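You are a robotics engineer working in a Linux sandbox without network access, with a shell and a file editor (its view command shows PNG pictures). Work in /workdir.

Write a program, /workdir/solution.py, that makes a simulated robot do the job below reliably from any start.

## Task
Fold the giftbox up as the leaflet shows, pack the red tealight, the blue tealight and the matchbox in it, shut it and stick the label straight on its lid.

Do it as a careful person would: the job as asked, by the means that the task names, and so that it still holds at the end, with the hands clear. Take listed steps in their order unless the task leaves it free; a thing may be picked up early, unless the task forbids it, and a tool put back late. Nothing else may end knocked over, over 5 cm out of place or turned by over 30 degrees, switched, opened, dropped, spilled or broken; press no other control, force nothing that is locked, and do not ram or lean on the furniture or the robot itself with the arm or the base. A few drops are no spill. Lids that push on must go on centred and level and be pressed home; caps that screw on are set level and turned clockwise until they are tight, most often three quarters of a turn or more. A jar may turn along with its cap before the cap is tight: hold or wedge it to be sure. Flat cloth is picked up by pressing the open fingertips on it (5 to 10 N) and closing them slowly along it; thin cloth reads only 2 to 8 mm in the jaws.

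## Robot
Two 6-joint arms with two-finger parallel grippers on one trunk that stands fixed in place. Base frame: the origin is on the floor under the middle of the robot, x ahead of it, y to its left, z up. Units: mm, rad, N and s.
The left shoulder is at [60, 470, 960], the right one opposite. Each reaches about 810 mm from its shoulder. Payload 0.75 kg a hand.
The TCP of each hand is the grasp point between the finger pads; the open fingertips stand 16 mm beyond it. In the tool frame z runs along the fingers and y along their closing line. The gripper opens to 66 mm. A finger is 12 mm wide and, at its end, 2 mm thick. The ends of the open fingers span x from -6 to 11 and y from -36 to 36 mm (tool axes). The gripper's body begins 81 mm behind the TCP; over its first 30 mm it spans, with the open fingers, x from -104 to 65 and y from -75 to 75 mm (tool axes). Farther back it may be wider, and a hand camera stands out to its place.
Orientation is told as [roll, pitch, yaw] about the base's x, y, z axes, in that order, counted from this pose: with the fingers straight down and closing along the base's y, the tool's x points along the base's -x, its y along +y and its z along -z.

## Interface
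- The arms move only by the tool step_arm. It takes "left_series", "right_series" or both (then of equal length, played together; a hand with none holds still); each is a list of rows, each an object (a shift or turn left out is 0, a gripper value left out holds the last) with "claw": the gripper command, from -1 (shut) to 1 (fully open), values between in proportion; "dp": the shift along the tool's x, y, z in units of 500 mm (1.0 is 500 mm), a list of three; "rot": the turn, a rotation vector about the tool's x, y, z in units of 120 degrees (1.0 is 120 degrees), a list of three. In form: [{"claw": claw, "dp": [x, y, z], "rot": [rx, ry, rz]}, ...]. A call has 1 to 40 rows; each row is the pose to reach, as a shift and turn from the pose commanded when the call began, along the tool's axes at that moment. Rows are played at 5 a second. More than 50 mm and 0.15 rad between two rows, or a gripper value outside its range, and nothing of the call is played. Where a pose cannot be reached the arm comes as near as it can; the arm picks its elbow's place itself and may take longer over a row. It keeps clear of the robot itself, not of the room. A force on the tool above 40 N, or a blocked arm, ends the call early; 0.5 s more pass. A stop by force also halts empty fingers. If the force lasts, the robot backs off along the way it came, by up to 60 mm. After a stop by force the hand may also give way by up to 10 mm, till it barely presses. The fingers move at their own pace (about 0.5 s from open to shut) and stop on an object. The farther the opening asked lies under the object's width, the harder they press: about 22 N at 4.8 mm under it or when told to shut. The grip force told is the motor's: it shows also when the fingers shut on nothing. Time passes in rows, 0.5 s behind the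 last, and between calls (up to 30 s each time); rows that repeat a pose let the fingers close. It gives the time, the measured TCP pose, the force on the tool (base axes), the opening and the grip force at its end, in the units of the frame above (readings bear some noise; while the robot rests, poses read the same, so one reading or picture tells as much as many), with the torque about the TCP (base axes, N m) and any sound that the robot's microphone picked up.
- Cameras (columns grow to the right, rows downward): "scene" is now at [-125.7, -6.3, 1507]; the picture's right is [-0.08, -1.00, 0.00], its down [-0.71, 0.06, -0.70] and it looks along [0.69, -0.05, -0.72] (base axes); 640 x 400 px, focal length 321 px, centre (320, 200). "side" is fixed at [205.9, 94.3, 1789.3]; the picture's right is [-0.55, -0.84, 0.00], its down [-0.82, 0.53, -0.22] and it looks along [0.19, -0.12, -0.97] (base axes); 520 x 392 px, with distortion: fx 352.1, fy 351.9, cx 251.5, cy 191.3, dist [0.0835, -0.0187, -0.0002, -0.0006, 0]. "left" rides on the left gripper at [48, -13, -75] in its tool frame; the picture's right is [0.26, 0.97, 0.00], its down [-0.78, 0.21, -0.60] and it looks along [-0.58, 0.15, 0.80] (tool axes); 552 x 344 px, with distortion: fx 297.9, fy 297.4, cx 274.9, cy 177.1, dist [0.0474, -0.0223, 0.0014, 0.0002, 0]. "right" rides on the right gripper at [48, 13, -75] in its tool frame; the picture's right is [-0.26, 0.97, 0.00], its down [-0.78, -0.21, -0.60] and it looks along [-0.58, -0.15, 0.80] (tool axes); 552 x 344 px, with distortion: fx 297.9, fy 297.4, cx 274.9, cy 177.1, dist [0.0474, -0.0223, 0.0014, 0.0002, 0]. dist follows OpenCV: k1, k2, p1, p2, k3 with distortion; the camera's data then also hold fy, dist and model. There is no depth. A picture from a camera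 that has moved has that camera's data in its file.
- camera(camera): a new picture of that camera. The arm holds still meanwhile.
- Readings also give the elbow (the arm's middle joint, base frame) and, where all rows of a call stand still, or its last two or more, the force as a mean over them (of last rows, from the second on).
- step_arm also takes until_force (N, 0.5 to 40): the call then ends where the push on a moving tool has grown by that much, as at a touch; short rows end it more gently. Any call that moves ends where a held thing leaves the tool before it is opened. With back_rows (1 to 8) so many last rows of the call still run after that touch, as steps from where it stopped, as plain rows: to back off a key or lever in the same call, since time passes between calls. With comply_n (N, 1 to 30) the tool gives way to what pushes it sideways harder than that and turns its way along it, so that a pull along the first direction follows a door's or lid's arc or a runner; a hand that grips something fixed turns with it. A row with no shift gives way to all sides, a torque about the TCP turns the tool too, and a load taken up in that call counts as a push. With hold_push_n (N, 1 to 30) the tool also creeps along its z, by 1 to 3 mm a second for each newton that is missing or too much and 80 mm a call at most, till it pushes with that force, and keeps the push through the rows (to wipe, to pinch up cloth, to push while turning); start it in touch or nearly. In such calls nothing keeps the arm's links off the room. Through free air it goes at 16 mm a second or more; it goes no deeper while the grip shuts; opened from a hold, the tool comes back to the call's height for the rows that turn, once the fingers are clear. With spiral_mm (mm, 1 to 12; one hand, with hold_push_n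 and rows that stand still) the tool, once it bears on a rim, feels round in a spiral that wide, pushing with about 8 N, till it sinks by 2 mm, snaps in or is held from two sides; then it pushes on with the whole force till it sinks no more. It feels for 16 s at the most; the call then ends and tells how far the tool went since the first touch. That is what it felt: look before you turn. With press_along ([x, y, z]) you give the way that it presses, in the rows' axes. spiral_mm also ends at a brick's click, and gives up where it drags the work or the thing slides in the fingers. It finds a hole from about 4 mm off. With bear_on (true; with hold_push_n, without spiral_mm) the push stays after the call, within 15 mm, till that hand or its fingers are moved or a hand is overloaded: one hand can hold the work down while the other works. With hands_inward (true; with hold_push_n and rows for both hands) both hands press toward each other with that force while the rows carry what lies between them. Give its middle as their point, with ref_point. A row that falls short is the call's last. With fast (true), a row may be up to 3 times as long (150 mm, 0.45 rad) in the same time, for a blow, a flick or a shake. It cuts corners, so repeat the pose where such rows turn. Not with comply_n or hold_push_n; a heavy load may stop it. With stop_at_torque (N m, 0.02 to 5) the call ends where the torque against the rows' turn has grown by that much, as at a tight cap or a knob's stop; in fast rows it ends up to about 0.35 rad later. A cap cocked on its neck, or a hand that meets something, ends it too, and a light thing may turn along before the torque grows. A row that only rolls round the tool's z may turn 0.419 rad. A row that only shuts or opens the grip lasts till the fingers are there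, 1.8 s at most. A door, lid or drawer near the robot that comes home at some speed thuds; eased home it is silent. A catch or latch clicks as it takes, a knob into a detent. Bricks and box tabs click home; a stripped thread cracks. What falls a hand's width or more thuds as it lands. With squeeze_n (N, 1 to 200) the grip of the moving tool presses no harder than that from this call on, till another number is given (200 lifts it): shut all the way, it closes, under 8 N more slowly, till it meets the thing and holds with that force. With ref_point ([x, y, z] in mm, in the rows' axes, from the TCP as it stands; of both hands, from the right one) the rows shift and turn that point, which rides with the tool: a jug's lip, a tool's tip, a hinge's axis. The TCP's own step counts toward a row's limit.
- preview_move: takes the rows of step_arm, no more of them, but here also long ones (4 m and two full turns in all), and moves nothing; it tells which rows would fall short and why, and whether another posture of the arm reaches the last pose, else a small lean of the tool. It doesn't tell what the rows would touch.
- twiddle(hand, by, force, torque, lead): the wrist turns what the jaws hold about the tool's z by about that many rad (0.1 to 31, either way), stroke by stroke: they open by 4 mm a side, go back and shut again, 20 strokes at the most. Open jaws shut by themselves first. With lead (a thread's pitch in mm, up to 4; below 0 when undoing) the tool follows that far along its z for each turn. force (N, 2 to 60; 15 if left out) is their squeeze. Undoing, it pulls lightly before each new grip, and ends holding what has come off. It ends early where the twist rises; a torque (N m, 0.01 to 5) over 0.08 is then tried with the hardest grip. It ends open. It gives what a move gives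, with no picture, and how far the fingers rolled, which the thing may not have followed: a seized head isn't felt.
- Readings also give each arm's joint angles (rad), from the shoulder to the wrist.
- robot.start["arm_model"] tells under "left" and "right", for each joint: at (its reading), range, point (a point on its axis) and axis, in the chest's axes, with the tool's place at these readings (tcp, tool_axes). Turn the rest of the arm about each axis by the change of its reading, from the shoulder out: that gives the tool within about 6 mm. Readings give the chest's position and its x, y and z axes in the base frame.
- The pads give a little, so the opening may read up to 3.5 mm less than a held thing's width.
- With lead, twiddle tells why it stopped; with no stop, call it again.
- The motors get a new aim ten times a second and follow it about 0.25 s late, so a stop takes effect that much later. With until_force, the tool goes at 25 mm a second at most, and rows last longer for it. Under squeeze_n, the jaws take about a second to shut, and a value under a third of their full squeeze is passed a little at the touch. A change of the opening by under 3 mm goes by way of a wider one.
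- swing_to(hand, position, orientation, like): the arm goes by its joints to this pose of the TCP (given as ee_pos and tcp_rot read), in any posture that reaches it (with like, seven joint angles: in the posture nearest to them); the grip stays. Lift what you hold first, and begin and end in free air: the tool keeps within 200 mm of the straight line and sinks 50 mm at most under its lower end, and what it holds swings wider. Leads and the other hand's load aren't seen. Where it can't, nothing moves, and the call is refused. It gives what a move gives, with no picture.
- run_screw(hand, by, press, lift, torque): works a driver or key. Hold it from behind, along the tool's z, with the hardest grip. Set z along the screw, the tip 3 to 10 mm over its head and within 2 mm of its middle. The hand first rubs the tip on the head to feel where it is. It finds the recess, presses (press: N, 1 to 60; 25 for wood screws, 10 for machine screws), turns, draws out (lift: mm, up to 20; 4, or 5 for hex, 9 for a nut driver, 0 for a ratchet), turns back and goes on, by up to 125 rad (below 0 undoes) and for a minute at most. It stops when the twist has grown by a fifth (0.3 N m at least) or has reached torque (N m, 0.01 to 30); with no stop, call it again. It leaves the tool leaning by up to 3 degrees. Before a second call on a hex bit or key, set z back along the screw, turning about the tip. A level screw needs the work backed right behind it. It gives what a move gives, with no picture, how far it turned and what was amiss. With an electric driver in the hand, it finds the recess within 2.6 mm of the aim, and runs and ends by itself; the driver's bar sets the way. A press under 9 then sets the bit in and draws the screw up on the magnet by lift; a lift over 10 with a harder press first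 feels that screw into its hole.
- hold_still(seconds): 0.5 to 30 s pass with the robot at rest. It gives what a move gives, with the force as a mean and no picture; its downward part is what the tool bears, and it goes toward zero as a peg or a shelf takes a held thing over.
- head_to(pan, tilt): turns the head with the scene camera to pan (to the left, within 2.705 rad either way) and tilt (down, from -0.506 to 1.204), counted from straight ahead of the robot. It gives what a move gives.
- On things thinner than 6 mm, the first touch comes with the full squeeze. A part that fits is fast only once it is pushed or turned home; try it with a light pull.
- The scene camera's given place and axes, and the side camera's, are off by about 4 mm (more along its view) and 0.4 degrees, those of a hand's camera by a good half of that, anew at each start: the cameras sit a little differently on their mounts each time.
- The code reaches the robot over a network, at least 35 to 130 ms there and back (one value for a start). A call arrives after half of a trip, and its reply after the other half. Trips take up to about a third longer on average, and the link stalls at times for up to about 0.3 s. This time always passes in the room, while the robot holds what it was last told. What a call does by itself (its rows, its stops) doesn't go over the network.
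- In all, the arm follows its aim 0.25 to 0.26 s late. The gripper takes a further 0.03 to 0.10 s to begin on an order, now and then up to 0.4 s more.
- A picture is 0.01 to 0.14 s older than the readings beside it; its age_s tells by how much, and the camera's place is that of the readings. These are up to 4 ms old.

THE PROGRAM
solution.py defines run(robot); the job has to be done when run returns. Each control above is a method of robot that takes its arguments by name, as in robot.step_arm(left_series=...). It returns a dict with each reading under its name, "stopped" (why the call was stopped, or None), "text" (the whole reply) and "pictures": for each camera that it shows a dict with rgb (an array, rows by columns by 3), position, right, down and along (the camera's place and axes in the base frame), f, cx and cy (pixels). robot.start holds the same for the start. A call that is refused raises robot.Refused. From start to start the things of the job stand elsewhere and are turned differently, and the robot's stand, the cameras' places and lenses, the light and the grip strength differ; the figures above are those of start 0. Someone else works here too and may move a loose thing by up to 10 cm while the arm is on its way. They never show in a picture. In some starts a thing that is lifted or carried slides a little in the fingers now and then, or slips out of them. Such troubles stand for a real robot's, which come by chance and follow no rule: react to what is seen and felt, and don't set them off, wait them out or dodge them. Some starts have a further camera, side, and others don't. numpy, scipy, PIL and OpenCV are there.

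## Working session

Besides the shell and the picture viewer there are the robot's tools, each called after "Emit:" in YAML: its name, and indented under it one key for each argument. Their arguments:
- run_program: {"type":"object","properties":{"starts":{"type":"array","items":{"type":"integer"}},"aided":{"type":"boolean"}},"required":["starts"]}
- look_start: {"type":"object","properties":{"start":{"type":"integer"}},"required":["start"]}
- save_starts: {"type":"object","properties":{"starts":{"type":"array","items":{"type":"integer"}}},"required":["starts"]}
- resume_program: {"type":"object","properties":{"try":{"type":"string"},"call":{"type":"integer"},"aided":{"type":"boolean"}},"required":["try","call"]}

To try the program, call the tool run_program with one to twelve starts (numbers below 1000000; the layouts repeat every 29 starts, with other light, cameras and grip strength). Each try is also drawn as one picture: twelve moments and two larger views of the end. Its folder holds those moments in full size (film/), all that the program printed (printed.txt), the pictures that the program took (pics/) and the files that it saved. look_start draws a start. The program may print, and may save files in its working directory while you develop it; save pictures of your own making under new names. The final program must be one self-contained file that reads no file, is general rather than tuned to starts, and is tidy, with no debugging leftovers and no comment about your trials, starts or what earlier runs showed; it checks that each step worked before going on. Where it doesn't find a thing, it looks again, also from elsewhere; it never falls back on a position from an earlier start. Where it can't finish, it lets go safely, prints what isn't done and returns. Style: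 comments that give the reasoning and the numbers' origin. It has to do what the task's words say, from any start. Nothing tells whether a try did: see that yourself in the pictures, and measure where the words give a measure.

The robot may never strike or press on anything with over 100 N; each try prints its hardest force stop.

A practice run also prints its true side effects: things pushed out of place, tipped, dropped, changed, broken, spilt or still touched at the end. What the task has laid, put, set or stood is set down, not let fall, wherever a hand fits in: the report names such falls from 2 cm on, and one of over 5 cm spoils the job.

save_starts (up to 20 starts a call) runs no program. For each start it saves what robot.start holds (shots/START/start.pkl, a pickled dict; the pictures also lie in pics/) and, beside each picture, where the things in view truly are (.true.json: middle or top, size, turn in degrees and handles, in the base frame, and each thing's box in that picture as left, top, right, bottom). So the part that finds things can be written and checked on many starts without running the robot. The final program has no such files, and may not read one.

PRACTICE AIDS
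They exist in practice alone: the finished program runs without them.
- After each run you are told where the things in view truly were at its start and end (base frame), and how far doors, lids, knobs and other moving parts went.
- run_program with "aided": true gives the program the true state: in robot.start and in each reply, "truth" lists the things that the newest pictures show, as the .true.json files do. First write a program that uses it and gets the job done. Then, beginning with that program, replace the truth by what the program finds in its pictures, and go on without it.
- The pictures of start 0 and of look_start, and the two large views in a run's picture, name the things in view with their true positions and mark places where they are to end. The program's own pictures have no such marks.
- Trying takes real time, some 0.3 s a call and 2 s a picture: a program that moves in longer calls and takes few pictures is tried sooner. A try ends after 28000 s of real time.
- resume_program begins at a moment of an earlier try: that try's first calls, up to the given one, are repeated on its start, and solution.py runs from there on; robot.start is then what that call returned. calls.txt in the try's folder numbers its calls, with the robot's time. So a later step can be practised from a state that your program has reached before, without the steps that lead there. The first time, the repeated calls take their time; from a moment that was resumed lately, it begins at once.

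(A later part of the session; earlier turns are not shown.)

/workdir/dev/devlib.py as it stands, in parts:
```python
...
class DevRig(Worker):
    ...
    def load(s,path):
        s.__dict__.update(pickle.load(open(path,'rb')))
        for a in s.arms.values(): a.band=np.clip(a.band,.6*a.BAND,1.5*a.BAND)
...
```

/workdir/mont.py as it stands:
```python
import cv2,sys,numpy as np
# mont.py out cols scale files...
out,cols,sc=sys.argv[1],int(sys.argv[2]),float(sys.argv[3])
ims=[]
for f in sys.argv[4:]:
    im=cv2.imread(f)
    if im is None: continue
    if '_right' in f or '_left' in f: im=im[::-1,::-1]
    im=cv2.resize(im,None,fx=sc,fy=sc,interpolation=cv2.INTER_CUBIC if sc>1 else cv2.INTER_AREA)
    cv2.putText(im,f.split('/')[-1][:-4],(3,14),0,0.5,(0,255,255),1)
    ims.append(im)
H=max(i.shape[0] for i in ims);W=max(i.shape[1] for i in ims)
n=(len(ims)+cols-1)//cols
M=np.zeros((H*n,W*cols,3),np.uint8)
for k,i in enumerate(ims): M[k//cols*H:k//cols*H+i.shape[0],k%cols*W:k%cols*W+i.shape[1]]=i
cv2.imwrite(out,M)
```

```bash
cd /workdir/dev; cat e42.py; cat p2_arm.py p3_rig.py
```

```text
def run(robot):
    g=DevRig(robot); g.load('/workdir/runs/055_start13/state_50.pkl'); only('zz')
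    off=g.box.place[:2]-[386.4,-19]
    L=frame(AHEAD,(441+off[0],-324+off[1],823)); a=g.arms[RIGHT]
    def K(y,z,o,p=8,k=-35,x=0,f=(0,0,0)):
        R=pinchR(p,k); return (L@frame(R,np.array([x,y,z])-R@TIP),claw_for(o),L[:3,:3]@np.array(f,float))
    g.move({RIGHT:[K(-50,0,26,45,-15),K(-50,0,26,25,-30),K(-45,0,26)]},speed=100,free=True); g.settle(RIGHT)
    g.move({RIGHT:[K(-13.5,1,26)]},speed=30,free=True); g.settle(RIGHT); g.show('in',L,[RIGHT]); g.pic('left','right'); g.save()
    g.move({RIGHT:[K(-13.5,1,o) for o in(20,16,12,8,4,0,0,0,0,0,0,0)]},speed=20); g.show('pinch',L,[RIGHT]); print(lab(g)); g.pic('left'); g.save()
    for f in((0,-5,0),(0,-10,0),(0,-14,0),(0,0,0),(0,-3,5),(0,-3,10),(0,0,0),(10,0,0),(-10,0,0),(0,0,0),(0,0,-10),(0,0,-20)):
        g.move({RIGHT:[K(-13.5,1,0,f=f)]*8}); g.show(str(f),L,[RIGHT]); print(lab(g),g.truth.get('label feeder',{}).get('centre'))
    g.pic('left','right'); g.save()


# ---------------------------------------------------------------- true poses and motion

TIP = np.array([3.8, 0.0, 16.0])         # middle of the shut fingertips' end, in tool axes


class Arm:
    """One arm: where it truly is, and what to command so that it truly gets somewhere.

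    `error` says how the real arm differs from its readings: six joint zeros (rad), the shift
    (mm) and tilt (rad) of its foot, and the turn and shift of the camera on its mount.
    SPREAD is the size to expect of each.
    The motors lag their command by a sag under gravity and by a band of friction against the
    way they last moved; both are added to the command, and trimmed from what is read.
    """

    SPREAD = np.r_[[3 * DEG] * 6, [10] * 3, [0.4 * DEG] * 2, [0.25 * DEG] * 3, 1.5, 1.5, 3.5]
    SAG = np.array([0, 0.16, 0.16, 0.8, 0.35, 0]) * DEG          # per N m
    GIVE = np.array([0.5, 0.15, 0.15, 0.65, 0.2, 1.5]) * DEG   # per N m of a load on the tool
    BAND = np.array([0.29, 0.62, 0.40, 0.10, 0.10, 0.22]) * DEG
    REVERSAL = 0.08 * DEG                # travel over which the friction is taken to turn round

    def __init__(self, hand):
        self.hand = hand
        self.error = np.zeros(len(self.SPREAD))
        self.mount = None                # the camera's nominal pose in tool axes
        self.band = self.BAND.copy()
        self.trim = np.zeros(6)
        self.drag = np.zeros(6)          # -1 to 1: which way each joint was last driven
        self.q = self.read = self.command = self.goal = None
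        self.adrift = True               # the commanded pose is known only roughly
        self.opening, self.claw = 66.0, 1.0
        self.force, self.push = np.zeros(3), np.zeros(3)

    def take(self, reply):
        axes = Rotation.from_euler("xyz", reply[self.hand + "_tcp_rot"]).as_matrix() @ DOWN
        self.read = frame(axes, reply[self.hand + "_ee_pos"])
        self.q = joints_for(self.hand, self.read)
        self.opening = reply[self.hand + "_opening"]
        self.force = np.array(reply.get(self.hand + "_mean force", reply[self.hand + "_contact_force"]))

    @property
    def foot(self):
        R, base = turn([*self.error[9:11], 0]), shoulder(self.hand)
        return frame(R, base - R @ base + self.error[6:9])

    def pose_at(self, q):
        return self.foot @ forward(self.hand, q + self.error[:6])

    @property
    def pose(self):
        return self.pose_at(self.q)

    def camera_at(self, q):
        return self.pose_at(q) @ self.mount @ frame(turn(self.error[11:14]), self.error[14:17])

    def reading_for(self, T):
        """The joint readings at which the tool truly has the pose T."""
        return joints_for(self.hand, inverse(self.foot) @ T) - self.error[:6]

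    def command_for(self, q, push=(0, 0, 0)):
        """The pose to command so that the joints read q while the fingertips push with `push` (N)."""
        elbow, wrist, axes, R = links(self.hand, q)
        levers = wrist + (WRIST_TO_TCP + TIP[2]) * R[:, 2] - np.array([shoulder(self.hand)] * 2 + [elbow] + [wrist] * 3)
        torque = np.cross(axes, levers) @ np.asarray(push, float) / 1000
        return forward(self.hand, q - self.SAG * gravity_torque(self.hand, q) + self.GIVE * torque
                       + self.trim + self.band * self.drag)

    def commands(self, path, boost=0):
        """The commands that take the tool through a path of (true pose, claw, push)."""
        commands, before = [], self.q
        for T, _, push in path:
            q = self.reading_for(T)
            self.drag = np.clip(self.drag + (q - before) / self.REVERSAL, -1, 1)
            before = q
            commands.append(self.command_for(q + boost, push))
        return commands

    def row(self, command, claw):
        step = inverse(self.command) @ command
        return {"dp": (step[:3, 3] / 500).tolist(), "rot": (turn_of(step[:3, :3]) / (120 * DEG)).tolist(),
                "claw": float(claw)}

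    def learn(self, moved):
        """After a move through free air, put a little of what is left over into trim and band.

        A joint scatters by 0.2 degrees from move to move. Far more means that the robot has
        changed the commanded pose by itself, as it does after an overload.
        """
        miss = self.reading_for(self.goal) - self.q
        if np.abs(miss * [1, 1, 1, 0.6, 0.8, 0.5]).max() > 0.85 * DEG:
            self.adrift = True
        elif not self.adrift:
            sure = (np.abs(moved) > 0.3 * DEG) & (np.abs(self.drag) > 0.99) & (moved * self.drag > 0)
            self.trim += 0.1 * miss * sure
            self.band = np.clip(self.band + 0.08 * miss * self.drag * sure, 0.6 * self.BAND, 1.5 * self.BAND)


def rows_between(A, B, speed, most=0.12):
    """Rows needed from A to B. A row lasts 0.2 s; a turn counts like the way of the wrist, 200 mm away."""
    way = np.linalg.norm(apply(B, TIP) - apply(A, TIP))
    angle = np.linalg.norm(turn_of(A[:3, :3].T @ B[:3, :3]))
    return max(1, int(np.ceil(max(max(way, 200 * angle) / (0.2 * speed), angle / most) - 1e-6)))


def blend(A, B, share):
    """The pose that far from A to B, with the fingertips on a straight line."""
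    R = A[:3, :3] @ turn(share * turn_of(A[:3, :3].T @ B[:3, :3]))
    return frame(R, (1 - share) * apply(A, TIP) + share * apply(B, TIP) - R @ TIP)


class Rig:
    """The robot, moved by true tool poses."""

    def __init__(self, robot):
        self.robot = robot
        self.arms = {hand: Arm(hand) for hand in HANDS}
        self.heard = ""
        self.take(robot.start)
        for arm in self.arms.values():
            arm.command, arm.goal = arm.read, arm.pose
            arm.mount = camera_mount(arm.hand, robot.start)

    def take(self, reply):
        self.reply = reply
        self.heard += reply["text"]
        for arm in self.arms.values():
            arm.take(reply)

    def call(self, name, **arguments):
        reply = getattr(self.robot, name)(**arguments)
        if "left_ee_pos" in reply:
            self.take(reply)
        return reply

    def swing(self, hand, T):
        """Go by the joints to T. Afterwards the commanded pose is known exactly."""
        arm = self.arms[hand]
        q = arm.reading_for(T)
        arm.drag = np.sign(q - arm.q)
        command = arm.command_for(q)
        self.call("swing_to", hand=hand, position=command[:3, 3].tolist(), like=np.insert(q, 2, 0).tolist(),
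                  orientation=Rotation.from_matrix(command[:3, :3] @ DOWN).as_euler("xyz").tolist())
        arm.command, arm.goal, arm.push, arm.adrift = command, T, np.zeros(3), False

    def play(self, paths, free=False, boost=0, **options):
        """Play paths of (pose, claw, push) for one hand or both. Returns why it stopped early, or None."""
        arms, length = [self.arms[hand] for hand in paths], max(len(path) for path in paths.values())
        paths = [path + [path[-1]] * (length - len(path)) for path in paths.values()]
        before, rows = [arm.q for arm in arms], [[(arm.command, arm.claw) for arm in arms]]
        for commands, keys in zip(zip(*[arm.commands(path, boost) for arm, path in zip(arms, paths)]), zip(*paths)):
            last = rows[-1]
            parts = max(rows_between(A, B, 230, 0.14) for (A, _), B in zip(last, commands))
            rows += [[(blend(A, B, (k + 1) / parts), key[1]) for (A, _), B, key in zip(last, commands, keys)]
                     for k in range(parts)]
        for chunk in np.array_split(np.arange(1, len(rows)), (len(rows) + 38) // 40):
            reply = self.call("step_arm", **options, **{arm.hand + "_series": [arm.row(*rows[k][n]) for k in chunk]
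                                                        for n, arm in enumerate(arms)})
            for arm, (command, claw) in zip(arms, rows[chunk[-1]]):
                arm.command, arm.claw = command, claw
            stopped = reply["stopped"] or ("out of reach" if "out of reach" in reply["text"] else None)
            if stopped:
                for arm in arms:
                    # The command now lies somewhere in the friction band round the place reached.
                    arm.drag, arm.push = np.zeros(6), np.zeros(3)
                    arm.command, arm.goal, arm.adrift = arm.command_for(arm.q), arm.pose, True
                return stopped
        for arm, path, q in zip(arms, paths, before):
            arm.goal, _, arm.push = path[-1]
            if free:
                arm.learn(arm.q - q)
        return None

    def move(self, keys, speed=150, free=False, **options):
        """keys: for each hand that moves, its keys. Both hands pass their n-th keys together.

        A key is a pose, (pose, claw) or (pose, claw, push); a claw of None stays as it is.
        """
        paths = {hand: [] for hand in keys}
        state = {hand: (self.arms[hand].goal, self.arms[hand].claw, self.arms[hand].push) for hand in keys}
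        for n in range(max(len(k) for k in keys.values())):
            legs = {}
            for hand, its in keys.items():
                key = its[min(n, len(its) - 1)]
                B, claw, push = ((key if isinstance(key, tuple) else (key,)) + (None, None))[:3]
                legs[hand] = (B, state[hand][1] if claw is None else claw, np.zeros(3) if push is None else push)
            count = max(rows_between(state[hand][0], legs[hand][0], speed) for hand in keys)
            for hand, (B, to, harder) in legs.items():
                A, claw, push = state[hand]
                paths[hand] += [(blend(A, B, t), claw + (to - claw) * t, push + (harder - push) * t)
                                for t in np.arange(1, count + 1) / count]
            state = legs
        return self.play(paths, free, **options)

    def miss(self, hand):
        arm = self.arms[hand]
        return apply(arm.goal, TIP) - apply(arm.pose, TIP)

    def settle(self, hand, within=1.2, tries=3):
        """In free air: nudge until the fingertips are within so many mm of their goal."""
        arm, boost = self.arms[hand], np.zeros(6)
        if arm.adrift:
            self.swing(hand, arm.goal)
        for _ in range(tries):
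            if np.linalg.norm(self.miss(hand)) <= within:
                return
            gap = arm.reading_for(arm.goal) - arm.q
            # A joint that stuck although it was driven that way needs a little more.
            boost = np.where(gap * arm.drag > 0, boost + 0.7 * np.clip(gap, -0.5 * DEG, 0.5 * DEG), 0)
            arm.drag = np.zeros(6)
            self.play({hand: [(arm.goal, arm.claw, np.zeros(3))] * 2}, boost=boost)
```

```bash
cd /workdir/dev; cat devlib.py; cat p5_strokes.py p8_hands.py; ls ../start0/pics; ls ../runs/060_start13/pics
```

```text
import pickle, time
np.set_printoptions(linewidth=200,suppress=True,precision=1)
SHORT={'giftbox ':'','right ':'R','left ':'L',' wall':'','outer':'out','inner':'in','front':'f','back':'b',' ear':'ear','lid wing':'wing',' flap':''}
def short(n):
    for a,b in SHORT.items(): n=n.replace(a,b)
    return n
def tstate(r):
    o=[]
    for t in r.get('truth',[]):
        if t['name']=='giftbox': o.append('box %s %.0f t%s'%(np.array(t['centre']).astype(int),t['yaw'],t['tilt']))
        elif 'now' in t and abs(t['now'])>0.35: o.append(('%s %.0f' if abs(t['now'])>9 else '%s %.1f')%(short(t['name']),t['now']))
    return ', '.join(sorted(o))
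class DevRig(Worker):
    def __init__(s,robot): s.log=[]; s.n=0; s.truth={short(t['name']):dict(t,n=0) for t in robot.start.get('truth',[])}; super().__init__(robot)
    def call(s,name,**k):
        r=super().call(name,**k); s.n+=1
        s.log.append(dict(name=name,n=s.n,r={a:b for a,b in r.items() if a!='pictures'}))
        for t in r.get('truth',[]): s.truth[short(t['name'])]=t; t['n']=s.n
        if name=='camera': pickle.dump(dict(cam=k['camera'],pic=r['pictures'][k['camera']],arms=s.arms,head=s.head_error,truth=s.truth,box=s.box),open('view_%03d.pkl'%s.n,'wb'))
        if r['stopped']: print('   STOP',s.n,r['stopped'][:110])
        for l in r['text'].split('\n'):
            if l.split(':')[0].replace('left_','').replace('right_','') not in('time_s','ee_pos','tcp_rot','contact_force','torque','opening','grasp_force','joint angles','elbow','chest position','chest axes','head pan, tilt','mean force','taken','stops so far') and 'joints allow' not in l and not l.startswith('stopped'): print('   TEXT',s.n,l[:160])
        return r
    def pic(s,*cams):
        for c in cams: r=s.call('camera',camera=c)
        return r
    def show(s,tag,B=None,hands=HANDS):
        o='%d %s t%.0f '%(s.n,tag,s.reply['time_s'])
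        for h in hands:
            a=s.arms[h]; p=apply(a.pose,TIP); m=-s.miss(h); F=a.force
            if B is not None: p=apply(inverse(B),p); m=B[:3,:3].T@m; F=B[:3,:3].T@F
            o+='%s%s e%s F%s o%.1f/%.0f '%(h[0],p,m,np.round(F).astype(int),a.opening,s.reply[h+'_grasp_force'])
        print(o,'|',tstate(s.log[-1]['r'] if s.log else s.reply))
    def note(s,*w): print('  ',s.n,*w)
    def save(s,name='state'):
        d={k:v for k,v in s.__dict__.items() if k not in('robot','log','reply') and not callable(v)}
        pickle.dump(d,open('%s_%d.pkl'%(name,s.n),'wb')); print('SAVED',name,s.n)
    def load(s,path):
        s.__dict__.update(pickle.load(open(path,'rb')))
        for a in s.arms.values(): a.band=np.clip(a.band,.6*a.BAND,1.5*a.BAND)
    def dump(s): pickle.dump(dict(log=s.log,start=s.robot.start),open('log.pkl','wb'))
def load_cal4(rig):
    C=pickle.load(open('/workdir/dev/cal4.pkl','rb'))
    for h,a in rig.arms.items():
        x=C[h]['x']; a.error=np.r_[x[:6]/200,x[12:15],x[15:17]/500,-x[19:23]/200*GS]; a.goal=a.pose
GS=-1
def aim(p,along,xdir,point=TIP):
    z=unit(along); x=unit(np.asarray(xdir,float)-z*np.dot(z,xdir)); R=np.column_stack([x,np.cross(z,x),z])
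    return frame(R,np.asarray(p,float)-R@point)
def ang(g,name):
    for t in g.log[-1]['r'].get('truth',[]):
        if short(t['name'])==name: return t['now']
    return float('nan')
def boxframe(g,old=None):
    for t in (g.log[-1]['r'] if g.log else g.reply).get('truth',[]):
        if t['name']=='giftbox': return frame(rz(t['yaw']*DEG),(*t['centre'][:2],748))
    return old
def sweep(g,B,hand,state,name,spot,angles,leans,opening,finger,force,speed=60,extra=(0,0,0),**opt):
    keys=[]
    for a in angles:
        P=panel_poses({**state,name:a})[name]; T=touch(P,name,spot,lean_at(leans,a),opening,finger)
        keys.append((B@T,claw_for(opening),B[:3,:3]@(P[:3,2]*(force(a) if callable(force) else force)+extra)))
    g.move({hand:keys},speed=speed,**opt); return keys
def pin(g,B,hand,xy,lean,force=22,opening=0,high=60):
    H=lambda z:B@tip_at((*xy,z),lean)
    g.move({hand:[(H(high),claw_for(opening)),H(13)]},free=True); g.settle(hand)
    g.move({hand:[H(4),(H(4),None,np.array([0,0,-force]))]},speed=30); return H
def flap_under(g,B,hand,Y):
    s=MIRROR[hand]; F=lambda x,y,z:B[:3,:3]@np.array([x,y,z],float)
    def P(x,z,roll=12,op=66): return B@aim((s*x,Y,z),(-s*np.sin(roll*DEG),0,-np.cos(roll*DEG)),(0,-1,0),np.array([4.5,-op/2*s,16.]))
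    g.move({hand:[(P(220,40),1),P(220,10)]},free=True); g.settle(hand)
    N=6
    g.move({hand:[P(220,1),(P(220,1),1,F(0,0,-4)),(P(213,1),1,F(-s*2,0,-4)),(P(213,1),1,F(-s*N,0,-3)),(P(213,1),1,F(-s*N,0,-3))]},speed=20)
    g.move({hand:[(P(213,7),1,F(-s*N,0,0)),P(213,7),P(222,7)]},speed=20); g.show('lifted',B,[hand])
    g.move({hand:[P(222,7,30),P(221,1,30),(P(220,1,30),1,F(0,0,-3))]},speed=60)
    g.move({hand:[(P(208,1,30),1,F(-2*s,0,-3))]},speed=20); g.show('under',B,[hand])
    return P
def overlay(model,view,reach=3,S=1.0,flip=False):
    im=cv2.resize(view.rgb.clip(0,255).astype(np.uint8)[:,:,::-1],None,fx=S,fy=S,interpolation=cv2.INTER_CUBIC)
    _,_,uv,_,backed=model.edges(view); m=model.match(view,reach); ok=(m.weight>0)&(abs(m.misses(model.poses()))<1.5)
    for p,b,o,e in zip(uv,backed,ok,m.expected):
        c=(128,128,128) if not e else ((255,255,0) if b else (0,255,255)) if o else ((255,0,0) if b else (0,0,255))
        cv2.circle(im,tuple(np.round(((p+.5)*S-.5)*8).astype(int)),8,c,-1,cv2.LINE_AA,3)
    return im[::-1,::-1].copy() if flip else im
def tile(ims,cols,out='/workdir/pics/a.png'):
    H=max(i.shape[0] for i in ims);W=max(i.shape[1] for i in ims); M=np.zeros((H*((len(ims)+cols-1)//cols),W*cols,3),np.uint8)
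    for k,i in enumerate(ims): M[k//cols*H:k//cols*H+i.shape[0],k%cols*W:k%cols*W+i.shape[1]]=i
    cv2.imwrite(out,M)

import sys,types,copyreg
_m=types.ModuleType('devsol'); sys.modules['devsol']=_m
for _k,_v in list(globals().items()):
    if isinstance(_v,type) and _v.__module__==globals().get('__name__','builtins'): _v.__module__='devsol'; setattr(_m,_k,_v)
def true_things(g):
    T=g.truth
    if 'label' in T: g.room.solids['feeder']=apply(frame(rz(T['label']['yaw']*DEG),(*T['label']['centre'][:2],MAT)),np.vstack([shell((-60,60),(-7,111),(0,75)),shell((-38,38),(-31,0),(70,77))]))
    for k in('red tealight','blue tealight','matchbox'):
        if k in T: g.room.solids[k]=shell((-25,25),(-25,25),(0,22))+[*T[k]['centre'][:2],MAT]
def grip(skew,Y,out=0,al=70,d=24):
    PT=panel_poses({('top',-1):10,('inner',-1):al-10})['inner',-1]
    u=PT[:3,:3]@[-np.cos(skew*DEG),np.sin(skew*DEG),0]; n=PT[:3,2]
    R=np.column_stack([np.cross(n,-u),n,-u]); R=R if R[1,0]<0 else R*[-1,-1,1]
    return frame(R,apply(PT,[-168-d,Y,1])+u*out-R@[4.5,0,12])
def roll(a,y,G,lift=0):
    p=np.array([0,y,1.]); R=rx(a*DEG); return frame(R,p-R@p+R@[0,0,lift])@G
def regrip(g,A,B):
    g.move({LEFT:[(A,claw_for(12)),A,A,B]},speed=100); g.settle(LEFT,1.5,2); g.move({LEFT:[(B,-1),B,B]}); g.show('regrip',g.box.frame,[LEFT])
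def dpin(g,xy,lean,force=22,hand=RIGHT,opening=0):
    H=lambda z:g.box.frame@tip_at((*xy,z),mirrored(lean,MIRROR[hand]))
    g.travel(hand,H(22),claw_for(opening)); g.move({hand:[H(10)]},free=True); g.settle(hand)
    g.move({hand:[H(4),(H(4),None,np.array([0,0,-force]))]},speed=30); g.show('pin',g.box.frame,[hand])
def unpin(g,hand=RIGHT):
    T=g.arms[hand].goal; g.move({hand:[T,shifted(T,[0,0,18])]},speed=60)
def skey(g,hand,crease,panel,spot,a,leans,opening=0,finger=0,off=0,push=0,inward=0,side=-1,dx=0):
    s=MIRROR[hand]; P=panel_poses({**g.box.angles,crease:a})[panel]; B=g.box.frame
    T=touch(P,panel,spot,mirrored(lean_at(leans,a),s),opening,finger*s,side)
    way=P[:3,:3]@[*PANELS[panel][2],0]
    return (B@shifted(T,side*P[:3,2]*off+[dx,0,0]),claw_for(opening),B[:3,:3]@(-side*P[:3,2]*push-way*inward))
def arc(a,b,step=8): return np.linspace(a,b,int(abs(b-a)/step)+2)[1:]
_cm=camera_mount
def camera_mount(hand,reply): return _cm(hand,reply) if hand in reply['pictures'] else None
def dgaps(g,hand,T,o,angles,name=None,finger=0):
    out={}; P=panel_poses(angles,g.box.frame); C={n:apply(P[n],PANEL_POINTS[n]) for n in P}
    C['other']=g.room.obstacles(hand,box=False,without=list(g.room.solids)); C.update(g.room.solids)
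    for n,p in C.items():
        p=((p-T[:3,3])@T[:3,:3]).astype(np.float32); p=p[(np.abs(p-[-20,0,-100])<[115,100,140]).all(1)]
        if not len(p): continue
        d=body_distance(hand,p).min()
        if n!=name: d=min(d,finger_distance(p,o).min())
        elif finger: d=min(d,FINGER.distance(p*[1,-finger,1]-[0,o/2,0]).min())
        out[n]=d-1
    pts=apply(T,hand_shell(hand,o)); out['deck']=np.max(pts[:,::2]-DECK,axis=1).min()-10; out['mat']=pts[:,2].min()-MAT
    out['strain']=10-10*strain(g.arms[hand],T)
    return out
def dstroke(g,hand,crease,panel,spot,angles,leans,opening=0,finger=0,push=0,speed=70,side=-1,tag=None,**opt):
    keys=[skey(g,hand,crease,panel,spot,a,leans,opening,finger,push=push,side=side) for a in angles]; worst={}
    for a,k in zip(angles,keys):
        for n,d in dgaps(g,hand,k[0],opening,{**g.box.angles,crease:a},panel,finger*MIRROR[hand]).items():
            if d<worst.get(n,(4,))[0]: worst[n]=(round(float(d)),round(a))
    r=g.move({hand:keys},speed=speed,**opt); g.box[crease]=angles[-1]
    g.show(tag or '%s %d'%(crease,angles[-1]),g.box.frame,[hand])
    if worst: print('      close',worst)
    return r
def tsync(g,*names):
    t=g.truth['giftbox']; g.box.place[:]=np.r_[np.array(t['centre'][:2])+g.offset[:2],(t['yaw']+g.offset[2])*DEG]
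TN={'f':'front','b':'back','lid':'lid','tuck':'tuck'}
for _s,_c in((-1,'L'),(1,'R')):
    TN.update({_c+'out':('outer',_s),_c+'wall top':('top',_s),_c+'in':('inner',_s),_c+'fear':('front ear',_s),_c+'bear':('back ear',_s),_c+'wing':('wing',_s)})
def async_(g):
    for k,n in TN.items():
        if k in g.truth and g.truth[k]['n']>=g.n-1: g.box[n]=g.truth[k]['now']
    for s in 'LR':
        for k,n,y in((s+'bear','back',46),(s+'fear','front',-46)):
            if k in g.truth and g.truth[k]['n']>=g.n-1 and g.truth[n[0]]['n']<g.n-1 and 'pivot' in g.truth[k]:
                ax=np.array(g.truth[k]['axis']); g.box[n]=np.degrees(np.arctan2(abs(ax[2]),np.sign(y)*ax[0]*np.sign(ax[2])))
def chain(s,outer,total,share=.3): return {('outer',s):outer,('top',s):total*share,('inner',s):total*(1-share)}
def sidehand(s,lean,skew,spin=0): return ry(s*lean*DEG)@rx(skew*DEG)@orient(0,0,s*spin)
def sidekey(s,outer,total,lean,opening,finger,d=28,Y=-8,skew=12,share=.3,off=0,out=0,spin=0):
    """finger: 0 pinch, +1 outer finger's pad edge on the outer face, -1 inner finger's"""
    P=panel_poses(chain(s,outer,total,share))['inner',s]; R=sidehand(s,lean,skew,spin); pt=apply(P,[s*(168+d+out),Y,1 if finger==0 else -off])
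    ydir=np.sign(R[0,1]*s)
    T=frame(R,pt-R@(TIP+[np.sign(skew)*min(4,abs(skew)/3)*np.cos(spin*DEG),finger*ydir*opening/2,0]))
    if finger==1:   # the wall's end may meet the pad before the tip meets the wall
        gap=(apply(inverse(T),apply(P,[s*213.4,Y,0]))[1]*ydir-opening/2)
        if gap>0: T=shifted(T,R[:,1]*ydir*gap)
    return T
def dkeys(g,hand,items,touching,speed=60,tag='',**opt):
    """items: (T in box frame, opening, angles[, push])"""
    worst={}; B=g.box.frame
    for k,it in enumerate(items):
        for n,d in dgaps(g,hand,B@it[0],max(it[1],0),{**g.box.angles,**it[2]}).items():
            if n not in touching and d<worst.get(n,(9,))[0]: worst[n]=(round(float(d)),k)
    r=g.move({hand:[(B@it[0],claw_for(it[1]),B[:3,:3]@np.array(it[3],float) if len(it)>3 else None) for it in items]},speed=speed,**opt)
    for n,a in items[-1][2].items(): g.box[n]=a
    g.show(tag,B,[hand])
    if worst: print('      close',worst)
    return r
_ts=tstate
def only(*keys):
    global tstate
    tstate=lambda r:', '.join(x for x in _ts(r).split(', ') if x.startswith(keys))
def padkey(s,outer,total,lean,opening,e,Y=0,skew=0,share=.5,end=215):
    """outer finger's pad touching the flap's end e from the tip"""
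    P=panel_poses(chain(s,outer,total,share))['inner',s]; R=sidehand(s,lean,skew); ydir=np.sign(R[0,1]*s)
    return frame(R,apply(P,[s*end,Y,0])-R@(TIP+[0,ydir*(opening/2+.07*e),-e]))
def dear(g,hand,name,y,leans,top=142,hold=10):
    s=MIRROR[hand]; n=(name,s); S=(n,n,(s*146,y)); B=g.box.frame; F=lambda x,y,z:B[:3,:3]@np.array([x,y,z],float)
    g.travel(hand,shifted(skey(g,hand,*S,0,leans,off=8)[0],F(s*25,0,15)),-1); g.move({hand:[skey(g,hand,*S,0,leans,off=8)]},free=True); g.settle(hand)
    dstroke(g,hand,*S,arc(0,top),leans,speed=80)
    g.call('hold_still',seconds=hold)
    dstroke(g,hand,*S,arc(top,65),leans,speed=100); g.box[n]=86
    g.move({hand:[shifted(g.arms[hand].goal,F(s*15,0,50))]})
def jaw(s,x,z,lean,w,skew=0,finger=1,spin=0,Y=0):
    """pad edge (lowest corner) of the outer (1) or inner (-1) finger at x,z"""
    R=sidehand(s,lean,skew,spin); ydir=np.sign(R[0,1]*s)
    return frame(R,np.array([s*x,Y,z])-R@(TIP+[-np.sign(R[2,0])*min(4.7,abs(skew)),finger*ydir*w/2,0]))
def dnudge(g,hand):
    s=MIRROR[hand]; B=g.box.frame; F=lambda x,y,z:B[:3,:3]@np.array([x,y,z],float)
    for S,leans,a0,up in(((('front','front',(s*100,-84))),{0:(20,-18,150)},62,F(0,-5,40)),(('back',('wing',s),(s*136,150)),{0:(35,15,0)},62,F(s*40,0,10))):
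        T=skey(g,hand,*S,a0,leans)[0]
        g.travel(hand,shifted(T,up),-1); g.move({hand:[T]},free=True)
        dstroke(g,hand,*S,arc(a0,94),leans,speed=60); dstroke(g,hand,*S,arc(94,70),leans,speed=60); g.box[S[0]]=83
        g.move({hand:[shifted(g.arms[hand].goal,up)]})
def dcrease(g,hand,skew=22):
    s=MIRROR[hand]; B=g.box.frame; side=[(n,s) for n in('outer','top','inner')]
    g.travel(hand,B@tip_at((s*190,0,70),(s*12,0,0)),1)
    flap_under(g,B,hand,0)
    dkeys(g,hand,[(padkey(s,a,t,30,o,e),o,chain(s,a,t,.5)) for a,t,e,o in((7,6,8,56),(13,11,8,46),(18,18,10,38))],side,speed=40,tag='lift')
    for x,z,l,w,k,a,t in((190,22,30,32,.2,18,18),(178,4,30,29,.4,18,18),(174,2.5,15,24,.7,8,55),(172,2.5,0,20,1,1,77),(170,6,-10,18,1,1,88)):
        dkeys(g,hand,[(jaw(s,x,z,l,w,k*skew),w,chain(s,a,t,.9))],side,speed=50,tag='bend %d'%l)
    g.call('hold_still',seconds=8); g.show('held',B,[hand])
def dstraddle(g,hand,a0,t0,save=False,sh=.9):
    s=MIRROR[hand]; B=g.box.frame; side=[(n,s) for n in('outer','top','inner','front ear','back ear')]; F=lambda x,y,z:B[:3,:3]@np.array([x,y,z],float)
    share=lambda t:min(.9,90/t) if sh>.5 else np.interp(t,[110,180],[.1,.5])
    def at(o,t,d): 
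        P=panel_poses(chain(s,o,t,share(t)))['inner',s]; p=apply(P,[s*(168+d),0,0]); return s*p[0],p[2],-P[:3,2]
    def key(o,t,d,lean,w,skew,spin,off=0):
        x,z,n=at(o,t,d)
        if w is None: w=(117.5-x)/np.cos(lean*DEG)
        return shifted(jaw(s,x,z,lean,w,skew,-1,spin),n*off),w,chain(s,o,t,share(t))
    T=key(a0,t0,34,22,56,8,165,25)[0]
    g.travel(hand,B@shifted(T,[0,0,15]),claw_for(56)); g.move({hand:[B@key(a0,t0,34,22,56,8,165,12)[0]]},free=True); g.settle(hand); g.show('hover',B,[hand])
    for u in(.3,.6,.8,1):
        dkeys(g,hand,[key(a0+(80-a0)*min(1,u*1.15),t0+(100-t0)*u**1.5,34,22-2*u,56,8+6*u,165)],side,tag='push %.1f'%u,free=True)
    dkeys(g,hand,[key(90,90,26,20,None,14,165)],side,tag='close',speed=30)
    if save: g.save()
    for t,d,l in((105,26,18),(120,26,15),(135,27,12),(150,29,8),(165,32,4),(173,34,2),(180,36,0)):
        dkeys(g,hand,[key(90,t,d,l,None,22-l*.4,180-l*.75)],side,speed=25,tag='down %d'%t)
    T=g.arms[hand].goal
    g.move({hand:[(T,-1)]*15}); g.show('squeeze',B,[hand]); g.pic(hand)
    if save: g.save()
    g.move({hand:[(T,claw_for(20))]*4}); g.show('open',B,[hand])
    g.move({hand:[shifted(T,F(0,-25,70))]}); g.pic('scene'); g.show('up',B,[hand])
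def pinchR(pitch,skew,flip=0):
    R=np.array([[1,0,0],[0,0,1],[0,-1,0.]])  # z along +Y, y down
    if flip: R=R@rz(np.pi)
    return rx(-pitch*DEG)@rz(skew*DEG)@R
def lookpose(g,hand,target,dist,lean):
    R=AHEAD@orient(*mirrored(lean,MIRROR[hand])); C=frame(R)@g.arms[hand].mount
    return frame(R,np.asarray(target,float)-dist*(C[:3,:3]@unit([0,-.25,1]))-C[:3,3])
def lab(g):
    t=g.truth['label']; return 'label %s yaw %.0f tilt %s size %s z %s'%(t['centre'],t['yaw'],t['tilt'],t['size'],t['foot_top_z'])


# ---------------------------------------------------------------- placing a finger on a panel

def orient(lean_x, lean_y, spin):
    """Tool axes in box axes: the hand leans toward +X and +Y and is spun about itself (degrees).

    With no spin the jaws close along X and the big camera is on the side of the lid.
    """
    return turn(np.array([-lean_y, lean_x, 0.0]) * DEG) @ rz(spin * DEG) @ np.array([[0, -1, 0], [-1, 0, 0], [0, 0, -1.0]])


def lean_of(R):
    """The inverse of orient."""
    tilt = np.cross([0, 0, 1], -R[:, 2])
    tilt *= np.arccos(np.clip(-R[2, 2], -1, 1)) / max(np.linalg.norm(tilt), 1e-9)
    rest = turn(-tilt) @ R @ orient(0, 0, 0).T
    return np.array([tilt[1], -tilt[0], np.arctan2(rest[1, 0], rest[0, 0])]) / DEG


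def tip_of(opening=0, finger=0):
    """Middle of the end of the finger on the tool's +y (1) or -y (-1) side, or of both (0)."""
    return TIP + [0, finger * (opening / 2 + 1), 0]


def tip_at(point, lean, opening=0, finger=0):
    R = orient(*lean)
    return frame(R, np.asarray(point, float) - R @ tip_of(opening, finger))


def claw_for(opening):
    return opening / 33 - 1                  # the jaws open to 66 mm


def touch(pose, name, spot, lean, opening=0, finger=0, side=-1):
    """The tool pose at which a finger just touches a panel near `spot` (a point of the flat blank).

    `side` is -1 for the face that lay on the mat, 1 for the other. The fingers are wedges, so the
    flank may meet the panel's rim before the end meets its face.
    """
    away = side * pose[:3, 2]
    T = tip_at(apply(pose, [*spot, CARD / 2 + side]), lean, opening, finger)
    way = T[:3, :3].T @ away
    back = 4.5 * abs(way[0]) + (1 if finger else 2) * abs(way[1])       # half the size of the end
    rim = along_outline(PANELS[name][3], 2.0)
    rim = apply(inverse(T) @ pose, np.c_[rim, np.full(len(rim), CARD / 2 + side)])
    for s in (finger,) if finger else (-1, 1):
        rate = -FINGER.planes[:, :3] @ (way * [1, s, 1]) + 1e-6
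        reach = -(FINGER.planes[:, :3] @ (rim * [1, s, 1] - [0, opening / 2, 0]).T + FINGER.planes[:, 3:]) / rate[:, None]
        leaves, enters = reach[rate > 0].min(0), reach[rate < 0].max(0)
        back = max(back, leaves[leaves > enters].max(initial=0))
    return shifted(T, away * back)


def lean_at(leans, angle):
    """The lean at an angle of a stroke, from a table {angle: lean}."""
    return np.array([np.interp(angle, list(leans), column) for column in zip(*leans.values())])


# ---------------------------------------------------------------- moving about and looking

class Unfinished(Exception):
    """The job cannot go on."""


def side_hand(side):
    return RIGHT if side > 0 else LEFT


def mirrored(lean, side):
    """Leans are written for the right hand on the box's right side."""
    return np.array([side * lean[0], lean[1], side * lean[2]], float)


AHEAD = rz(-90 * DEG)                    # box axes when its front faces the robot
AT_REST = (330, 360, MAT + 190), (15, 0, 20)        # fingertips (x, outward, z) and lean of an idle hand

# Fingertips (from the middle of the blank) and leans for calibrating: from high up to low down,
# with the turns of the wrist that the folding needs.
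CALIBRATION = [((90, -30, 150), (10, 15, 0)), ((150, 0, 110), (10, 0, 85)), ((110, 50, 70), (15, 5, 170)),
               ((100, 0, 50), (35, 5, 130)), ((90, 20, 50), (38, 12, 70)), ((110, -20, 45), (35, 10, 0)),
               ((120, 0, 45), (5, -18, -45)), ((150, -70, 50), (-8, 22, 25))]


class Worker(Rig):
    """The robot, with what it knows of the room."""

    def __init__(self, robot):
        super().__init__(robot)
        self.room = Room(self.arms)
        self.head_error = np.zeros(6)

    @property
    def box(self):
        return self.room.box

    def travel(self, hand, T, claw=None, speed=180, without=()):
        """Through free air to T; the jaws go to `claw` once the hand has drawn away."""
        arm = self.arms[hand]
        claw = arm.claw if claw is None else claw
        opening = 33 * (max(claw, arm.claw) + 1)
        keys = self.room.route(hand, T, opening, self.room.obstacles(hand, without=without))
        if arm.adrift:
            self.move({hand: [keys[0]]})
            self.swing(hand, keys[0])
        paths = [(arm.goal, arm.claw, np.zeros(3))]
        # Thin the keys out to rows of even pace.
        dense = [blend(A, B, (k + 1) / n) for A, B in zip([arm.goal] + keys, keys)
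                 for n in [rows_between(A, B, 20)] for k in range(n)]
        away = rows_between(arm.goal, keys[0], 20)
        for k, (pose, after) in enumerate(zip(dense, dense[1:] + [None])):
            if after is None or rows_between(paths[-1][0], after, speed) > 1 or k == away - 1:
                paths.append((pose, claw if k >= away else arm.claw, np.zeros(3)))
        stopped = self.play({hand: paths[1:]}, free=True)
        if arm.adrift and not stopped:
            self.swing(hand, T)
        return stopped

    def rest(self, hand):
        (x, y, z), lean = AT_REST
        side = MIRROR[hand]
        self.travel(hand, frame(AHEAD, (x, -side * y, z)) @ tip_at((0, 0, 0), mirrored(lean, side)), 1)

    def eased(self, hand, T, margin):
        """T, drawn toward the shoulder until it is in easy reach and raised until it is clear."""
        obstacles = self.room.obstacles(hand)
        for _ in range(25):
            if strain(self.arms[hand], T) > 0.3:
                T = shifted(T, 12 * unit((shoulder(hand) - T[:3, 3]) * [1, 1, 0]))
            elif self.room.gap(hand, T, 66, obstacles) < margin:
                T = shifted(T, [0, 0, 10])
        return T

    def view(self, camera):
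        picture = self.call("camera", camera=camera)["pictures"][camera]
        if camera in HANDS:
            return hand_view(self.arms[camera], picture)
        given = camera_pose(picture)
        return View(picture, lambda: given @ frame(turn(self.head_error[:3]), self.head_error[3:]))

    def calibrate(self, hand):
        """Learn the arm's errors from how the flat blank shows in its camera."""
        arm, side, views = self.arms[hand], MIRROR[hand], []
        middle = frame(AHEAD, apply(self.box.frame, [0, 66, 0]))
        for n, ((x, y, z), lean) in enumerate(CALIBRATION):
            T = middle @ tip_at((side * x, y, z), mirrored(lean, side))
            self.travel(hand, self.eased(hand, T, 35 if n < 2 else 20), 1)
            views.append(self.view(hand))
            reading = arm.reading_for(arm.goal)
            matches = fit(self.box, views, [(arm.error, 0 * arm.SPREAD, arm.SPREAD)],
                          (70, 50, 35, 25, 15, 8, 4) if n < 2 else (25, 12, 6, 4))
            arm.goal = arm.pose_at(reading)
            self.note("cal", hand, n, "%.2f" % agreement(self.box, matches[-1:]))
        return agreement(self.box, matches)

    def note(self, *words):
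        pass
000_left.json
000_left.png
000_right.json
000_right.png
000_scene.json
000_scene.png
000_side.json
000_side.png
065_right.json
065_right.png
071_left.json
071_left.png
072_right.json
072_right.png
074_left.json
074_left.png
091_left.json
091_left.png
092_right.json
092_right.png
```

View /workdir/start0/pics/000_scene.png

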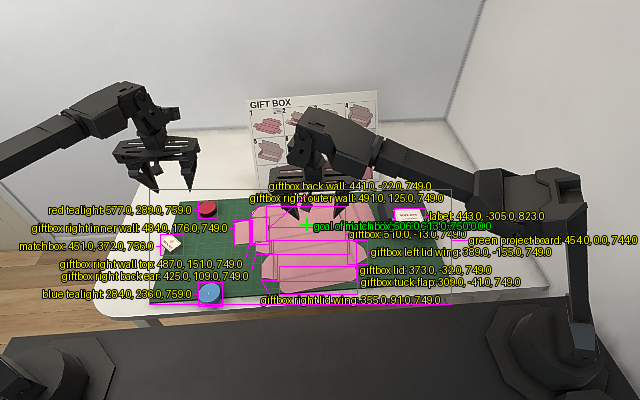

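```bash
cd /workdir; python3 mont.py pics/a.png 2 1.3 runs/060_start13/pics/065_right.png runs/060_start13/pics/071_left.png runs/060_start13/pics/072_right.png runs/060_start13/pics/091_left.png; cat runs/060_start13/printed.txt | tail -40; cat shots/13/pics/000_scene.true.json | python3 -c "
import json,sys
for t in json.load(sys.stdin): 
    if 'label' in t['name'] or 'leaf' in t['name']: print(t)"
```

```text
54 in t85 r[  0.3 -13.7   0.1] e[ 0.3 -0.2 -0.9] F[ 2 -2  3] o26.3/0  | 
SAVED state 56
57 pinch t88 r[  1.1 -14.4   0.5] e[ 1.1 -0.9 -0.5] F[-2  0 -1] o0.1/33  | 
label [441.0, -324.0, 825.0] yaw -90 tilt 0 size [75.0, 62.0, 0.0] z [823.0, 827.0]
SAVED state 58
59 (0, -5, 0) t91 r[  1.  -14.3   0.5] e[ 1.  -0.8 -0.5] F[ 3 -1  3] o0.1/33  | 
label [441.0, -324.0, 825.0] yaw -90 tilt 0 size [75.0, 62.0, 0.0] z [823.0, 827.0] [493.0, -324.0, 785.0]
60 (0, -10, 0) t93 r[  1.1 -14.4   0.5] e[ 1.1 -0.9 -0.5] F[-2  5  0] o0.1/33  | 
label [441.0, -324.0, 825.0] yaw -90 tilt 0 size [75.0, 62.0, 0.0] z [823.0, 827.0] [493.0, -324.0, 785.0]
61 (0, -14, 0) t95 r[  1.  -14.6   0.5] e[ 1.  -1.1 -0.5] F[3 4 2] o0.1/34  | 
label [441.0, -324.0, 825.0] yaw -90 tilt 0 size [75.0, 62.0, 0.0] z [823.0, 827.0] [493.0, -324.0, 785.0]
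62 (0, 0, 0) t97 r[  1.1 -14.5   0.5] e[ 1.1 -1.  -0.5] F[-3  0 -7] o0.1/33  | 
label [441.0, -324.0, 825.0] yaw -90 tilt 0 size [75.0, 62.0, 0.0] z [823.0, 827.0] [493.0, -324.0, 785.0]
63 (0, -3, 5) t99 r[  0.9 -14.4   0.5] e[ 0.9 -0.9 -0.5] F[ 4 -4  0] o0.1/33  | 
label [441.0, -324.0, 825.0] yaw -90 tilt 0 size [75.0, 62.0, 0.0] z [823.0, 827.0] [493.0, -324.0, 785.0]
64 (0, -3, 10) t102 r[  0.8 -14.4   0.6] e[ 0.8 -0.9 -0.4] F[ 4 -4  0] o0.1/33  | 
label [441.0, -324.0, 825.0] yaw -90 tilt 0 size [75.0, 62.0, 0.0] z [823.0, 827.0] [493.0, -324.0, 785.0]
65 (0, 0, 0) t104 r[  0.9 -14.3   0.5] e[ 0.9 -0.8 -0.5] F[-2  0  0] o0.1/33  | 
label [441.0, -324.0, 825.0] yaw -90 tilt 0 size [75.0, 62.0, 0.0] z [823.0, 827.0] [493.0, -324.0, 785.0]
66 (10, 0, 0) t106 r[  1.4 -14.4   0.5] e[ 1.4 -0.9 -0.5] F[-10  -1   0] o0.1/33  | 
label [441.0, -324.0, 825.0] yaw -90 tilt 0 size [75.0, 62.0, 0.0] z [823.0, 827.0] [493.0, -324.0, 785.0]
67 (-10, 0, 0) t108 r[  0.9 -14.2   0.4] e[ 0.9 -0.7 -0.6] F[10 -6  1] o0.1/33  | 
label [441.0, -324.0, 825.0] yaw -90 tilt 0 size [75.0, 62.0, 0.0] z [823.0, 827.0] [493.0, -324.0, 785.0]
68 (0, 0, 0) t110 r[  1.  -14.1   0.5] e[ 1.  -0.6 -0.5] F[ 1 -4  2] o0.1/33  | 
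label [441.0, -324.0, 825.0] yaw -90 tilt 0 size [75.0, 62.0, 0.0] z [823.0, 827.0] [493.0, -324.0, 785.0]
69 (0, 0, -10) t112 r[  1.1 -14.2   0.4] e[ 1.1 -0.7 -0.6] F[-4  1  1] o0.1/33  | 
label [441.0, -324.0, 825.0] yaw -90 tilt 0 size [75.0, 62.0, 0.0] z [823.0, 827.0] [493.0, -324.0, 785.0]
70 (0, 0, -20) t115 r[  1.1 -14.1   0.4] e[ 1.1 -0.6 -0.6] F[ 0 -1  3] o0.1/33  | 
label [441.0, -324.0, 825.0] yaw -90 tilt 0 size [75.0, 62.0, 0.0] z [823.0, 826.0] [493.0, -324.0, 785.0]
SAVED state 72Traceback (most recent call last):
  File "<string>", line 4, in <module>
    if 'label' in t['name'] or 'leaf' in t['name']: print(t)
                  ~^^^^^^^^
TypeError: string indices must be integers, not 'str'
```

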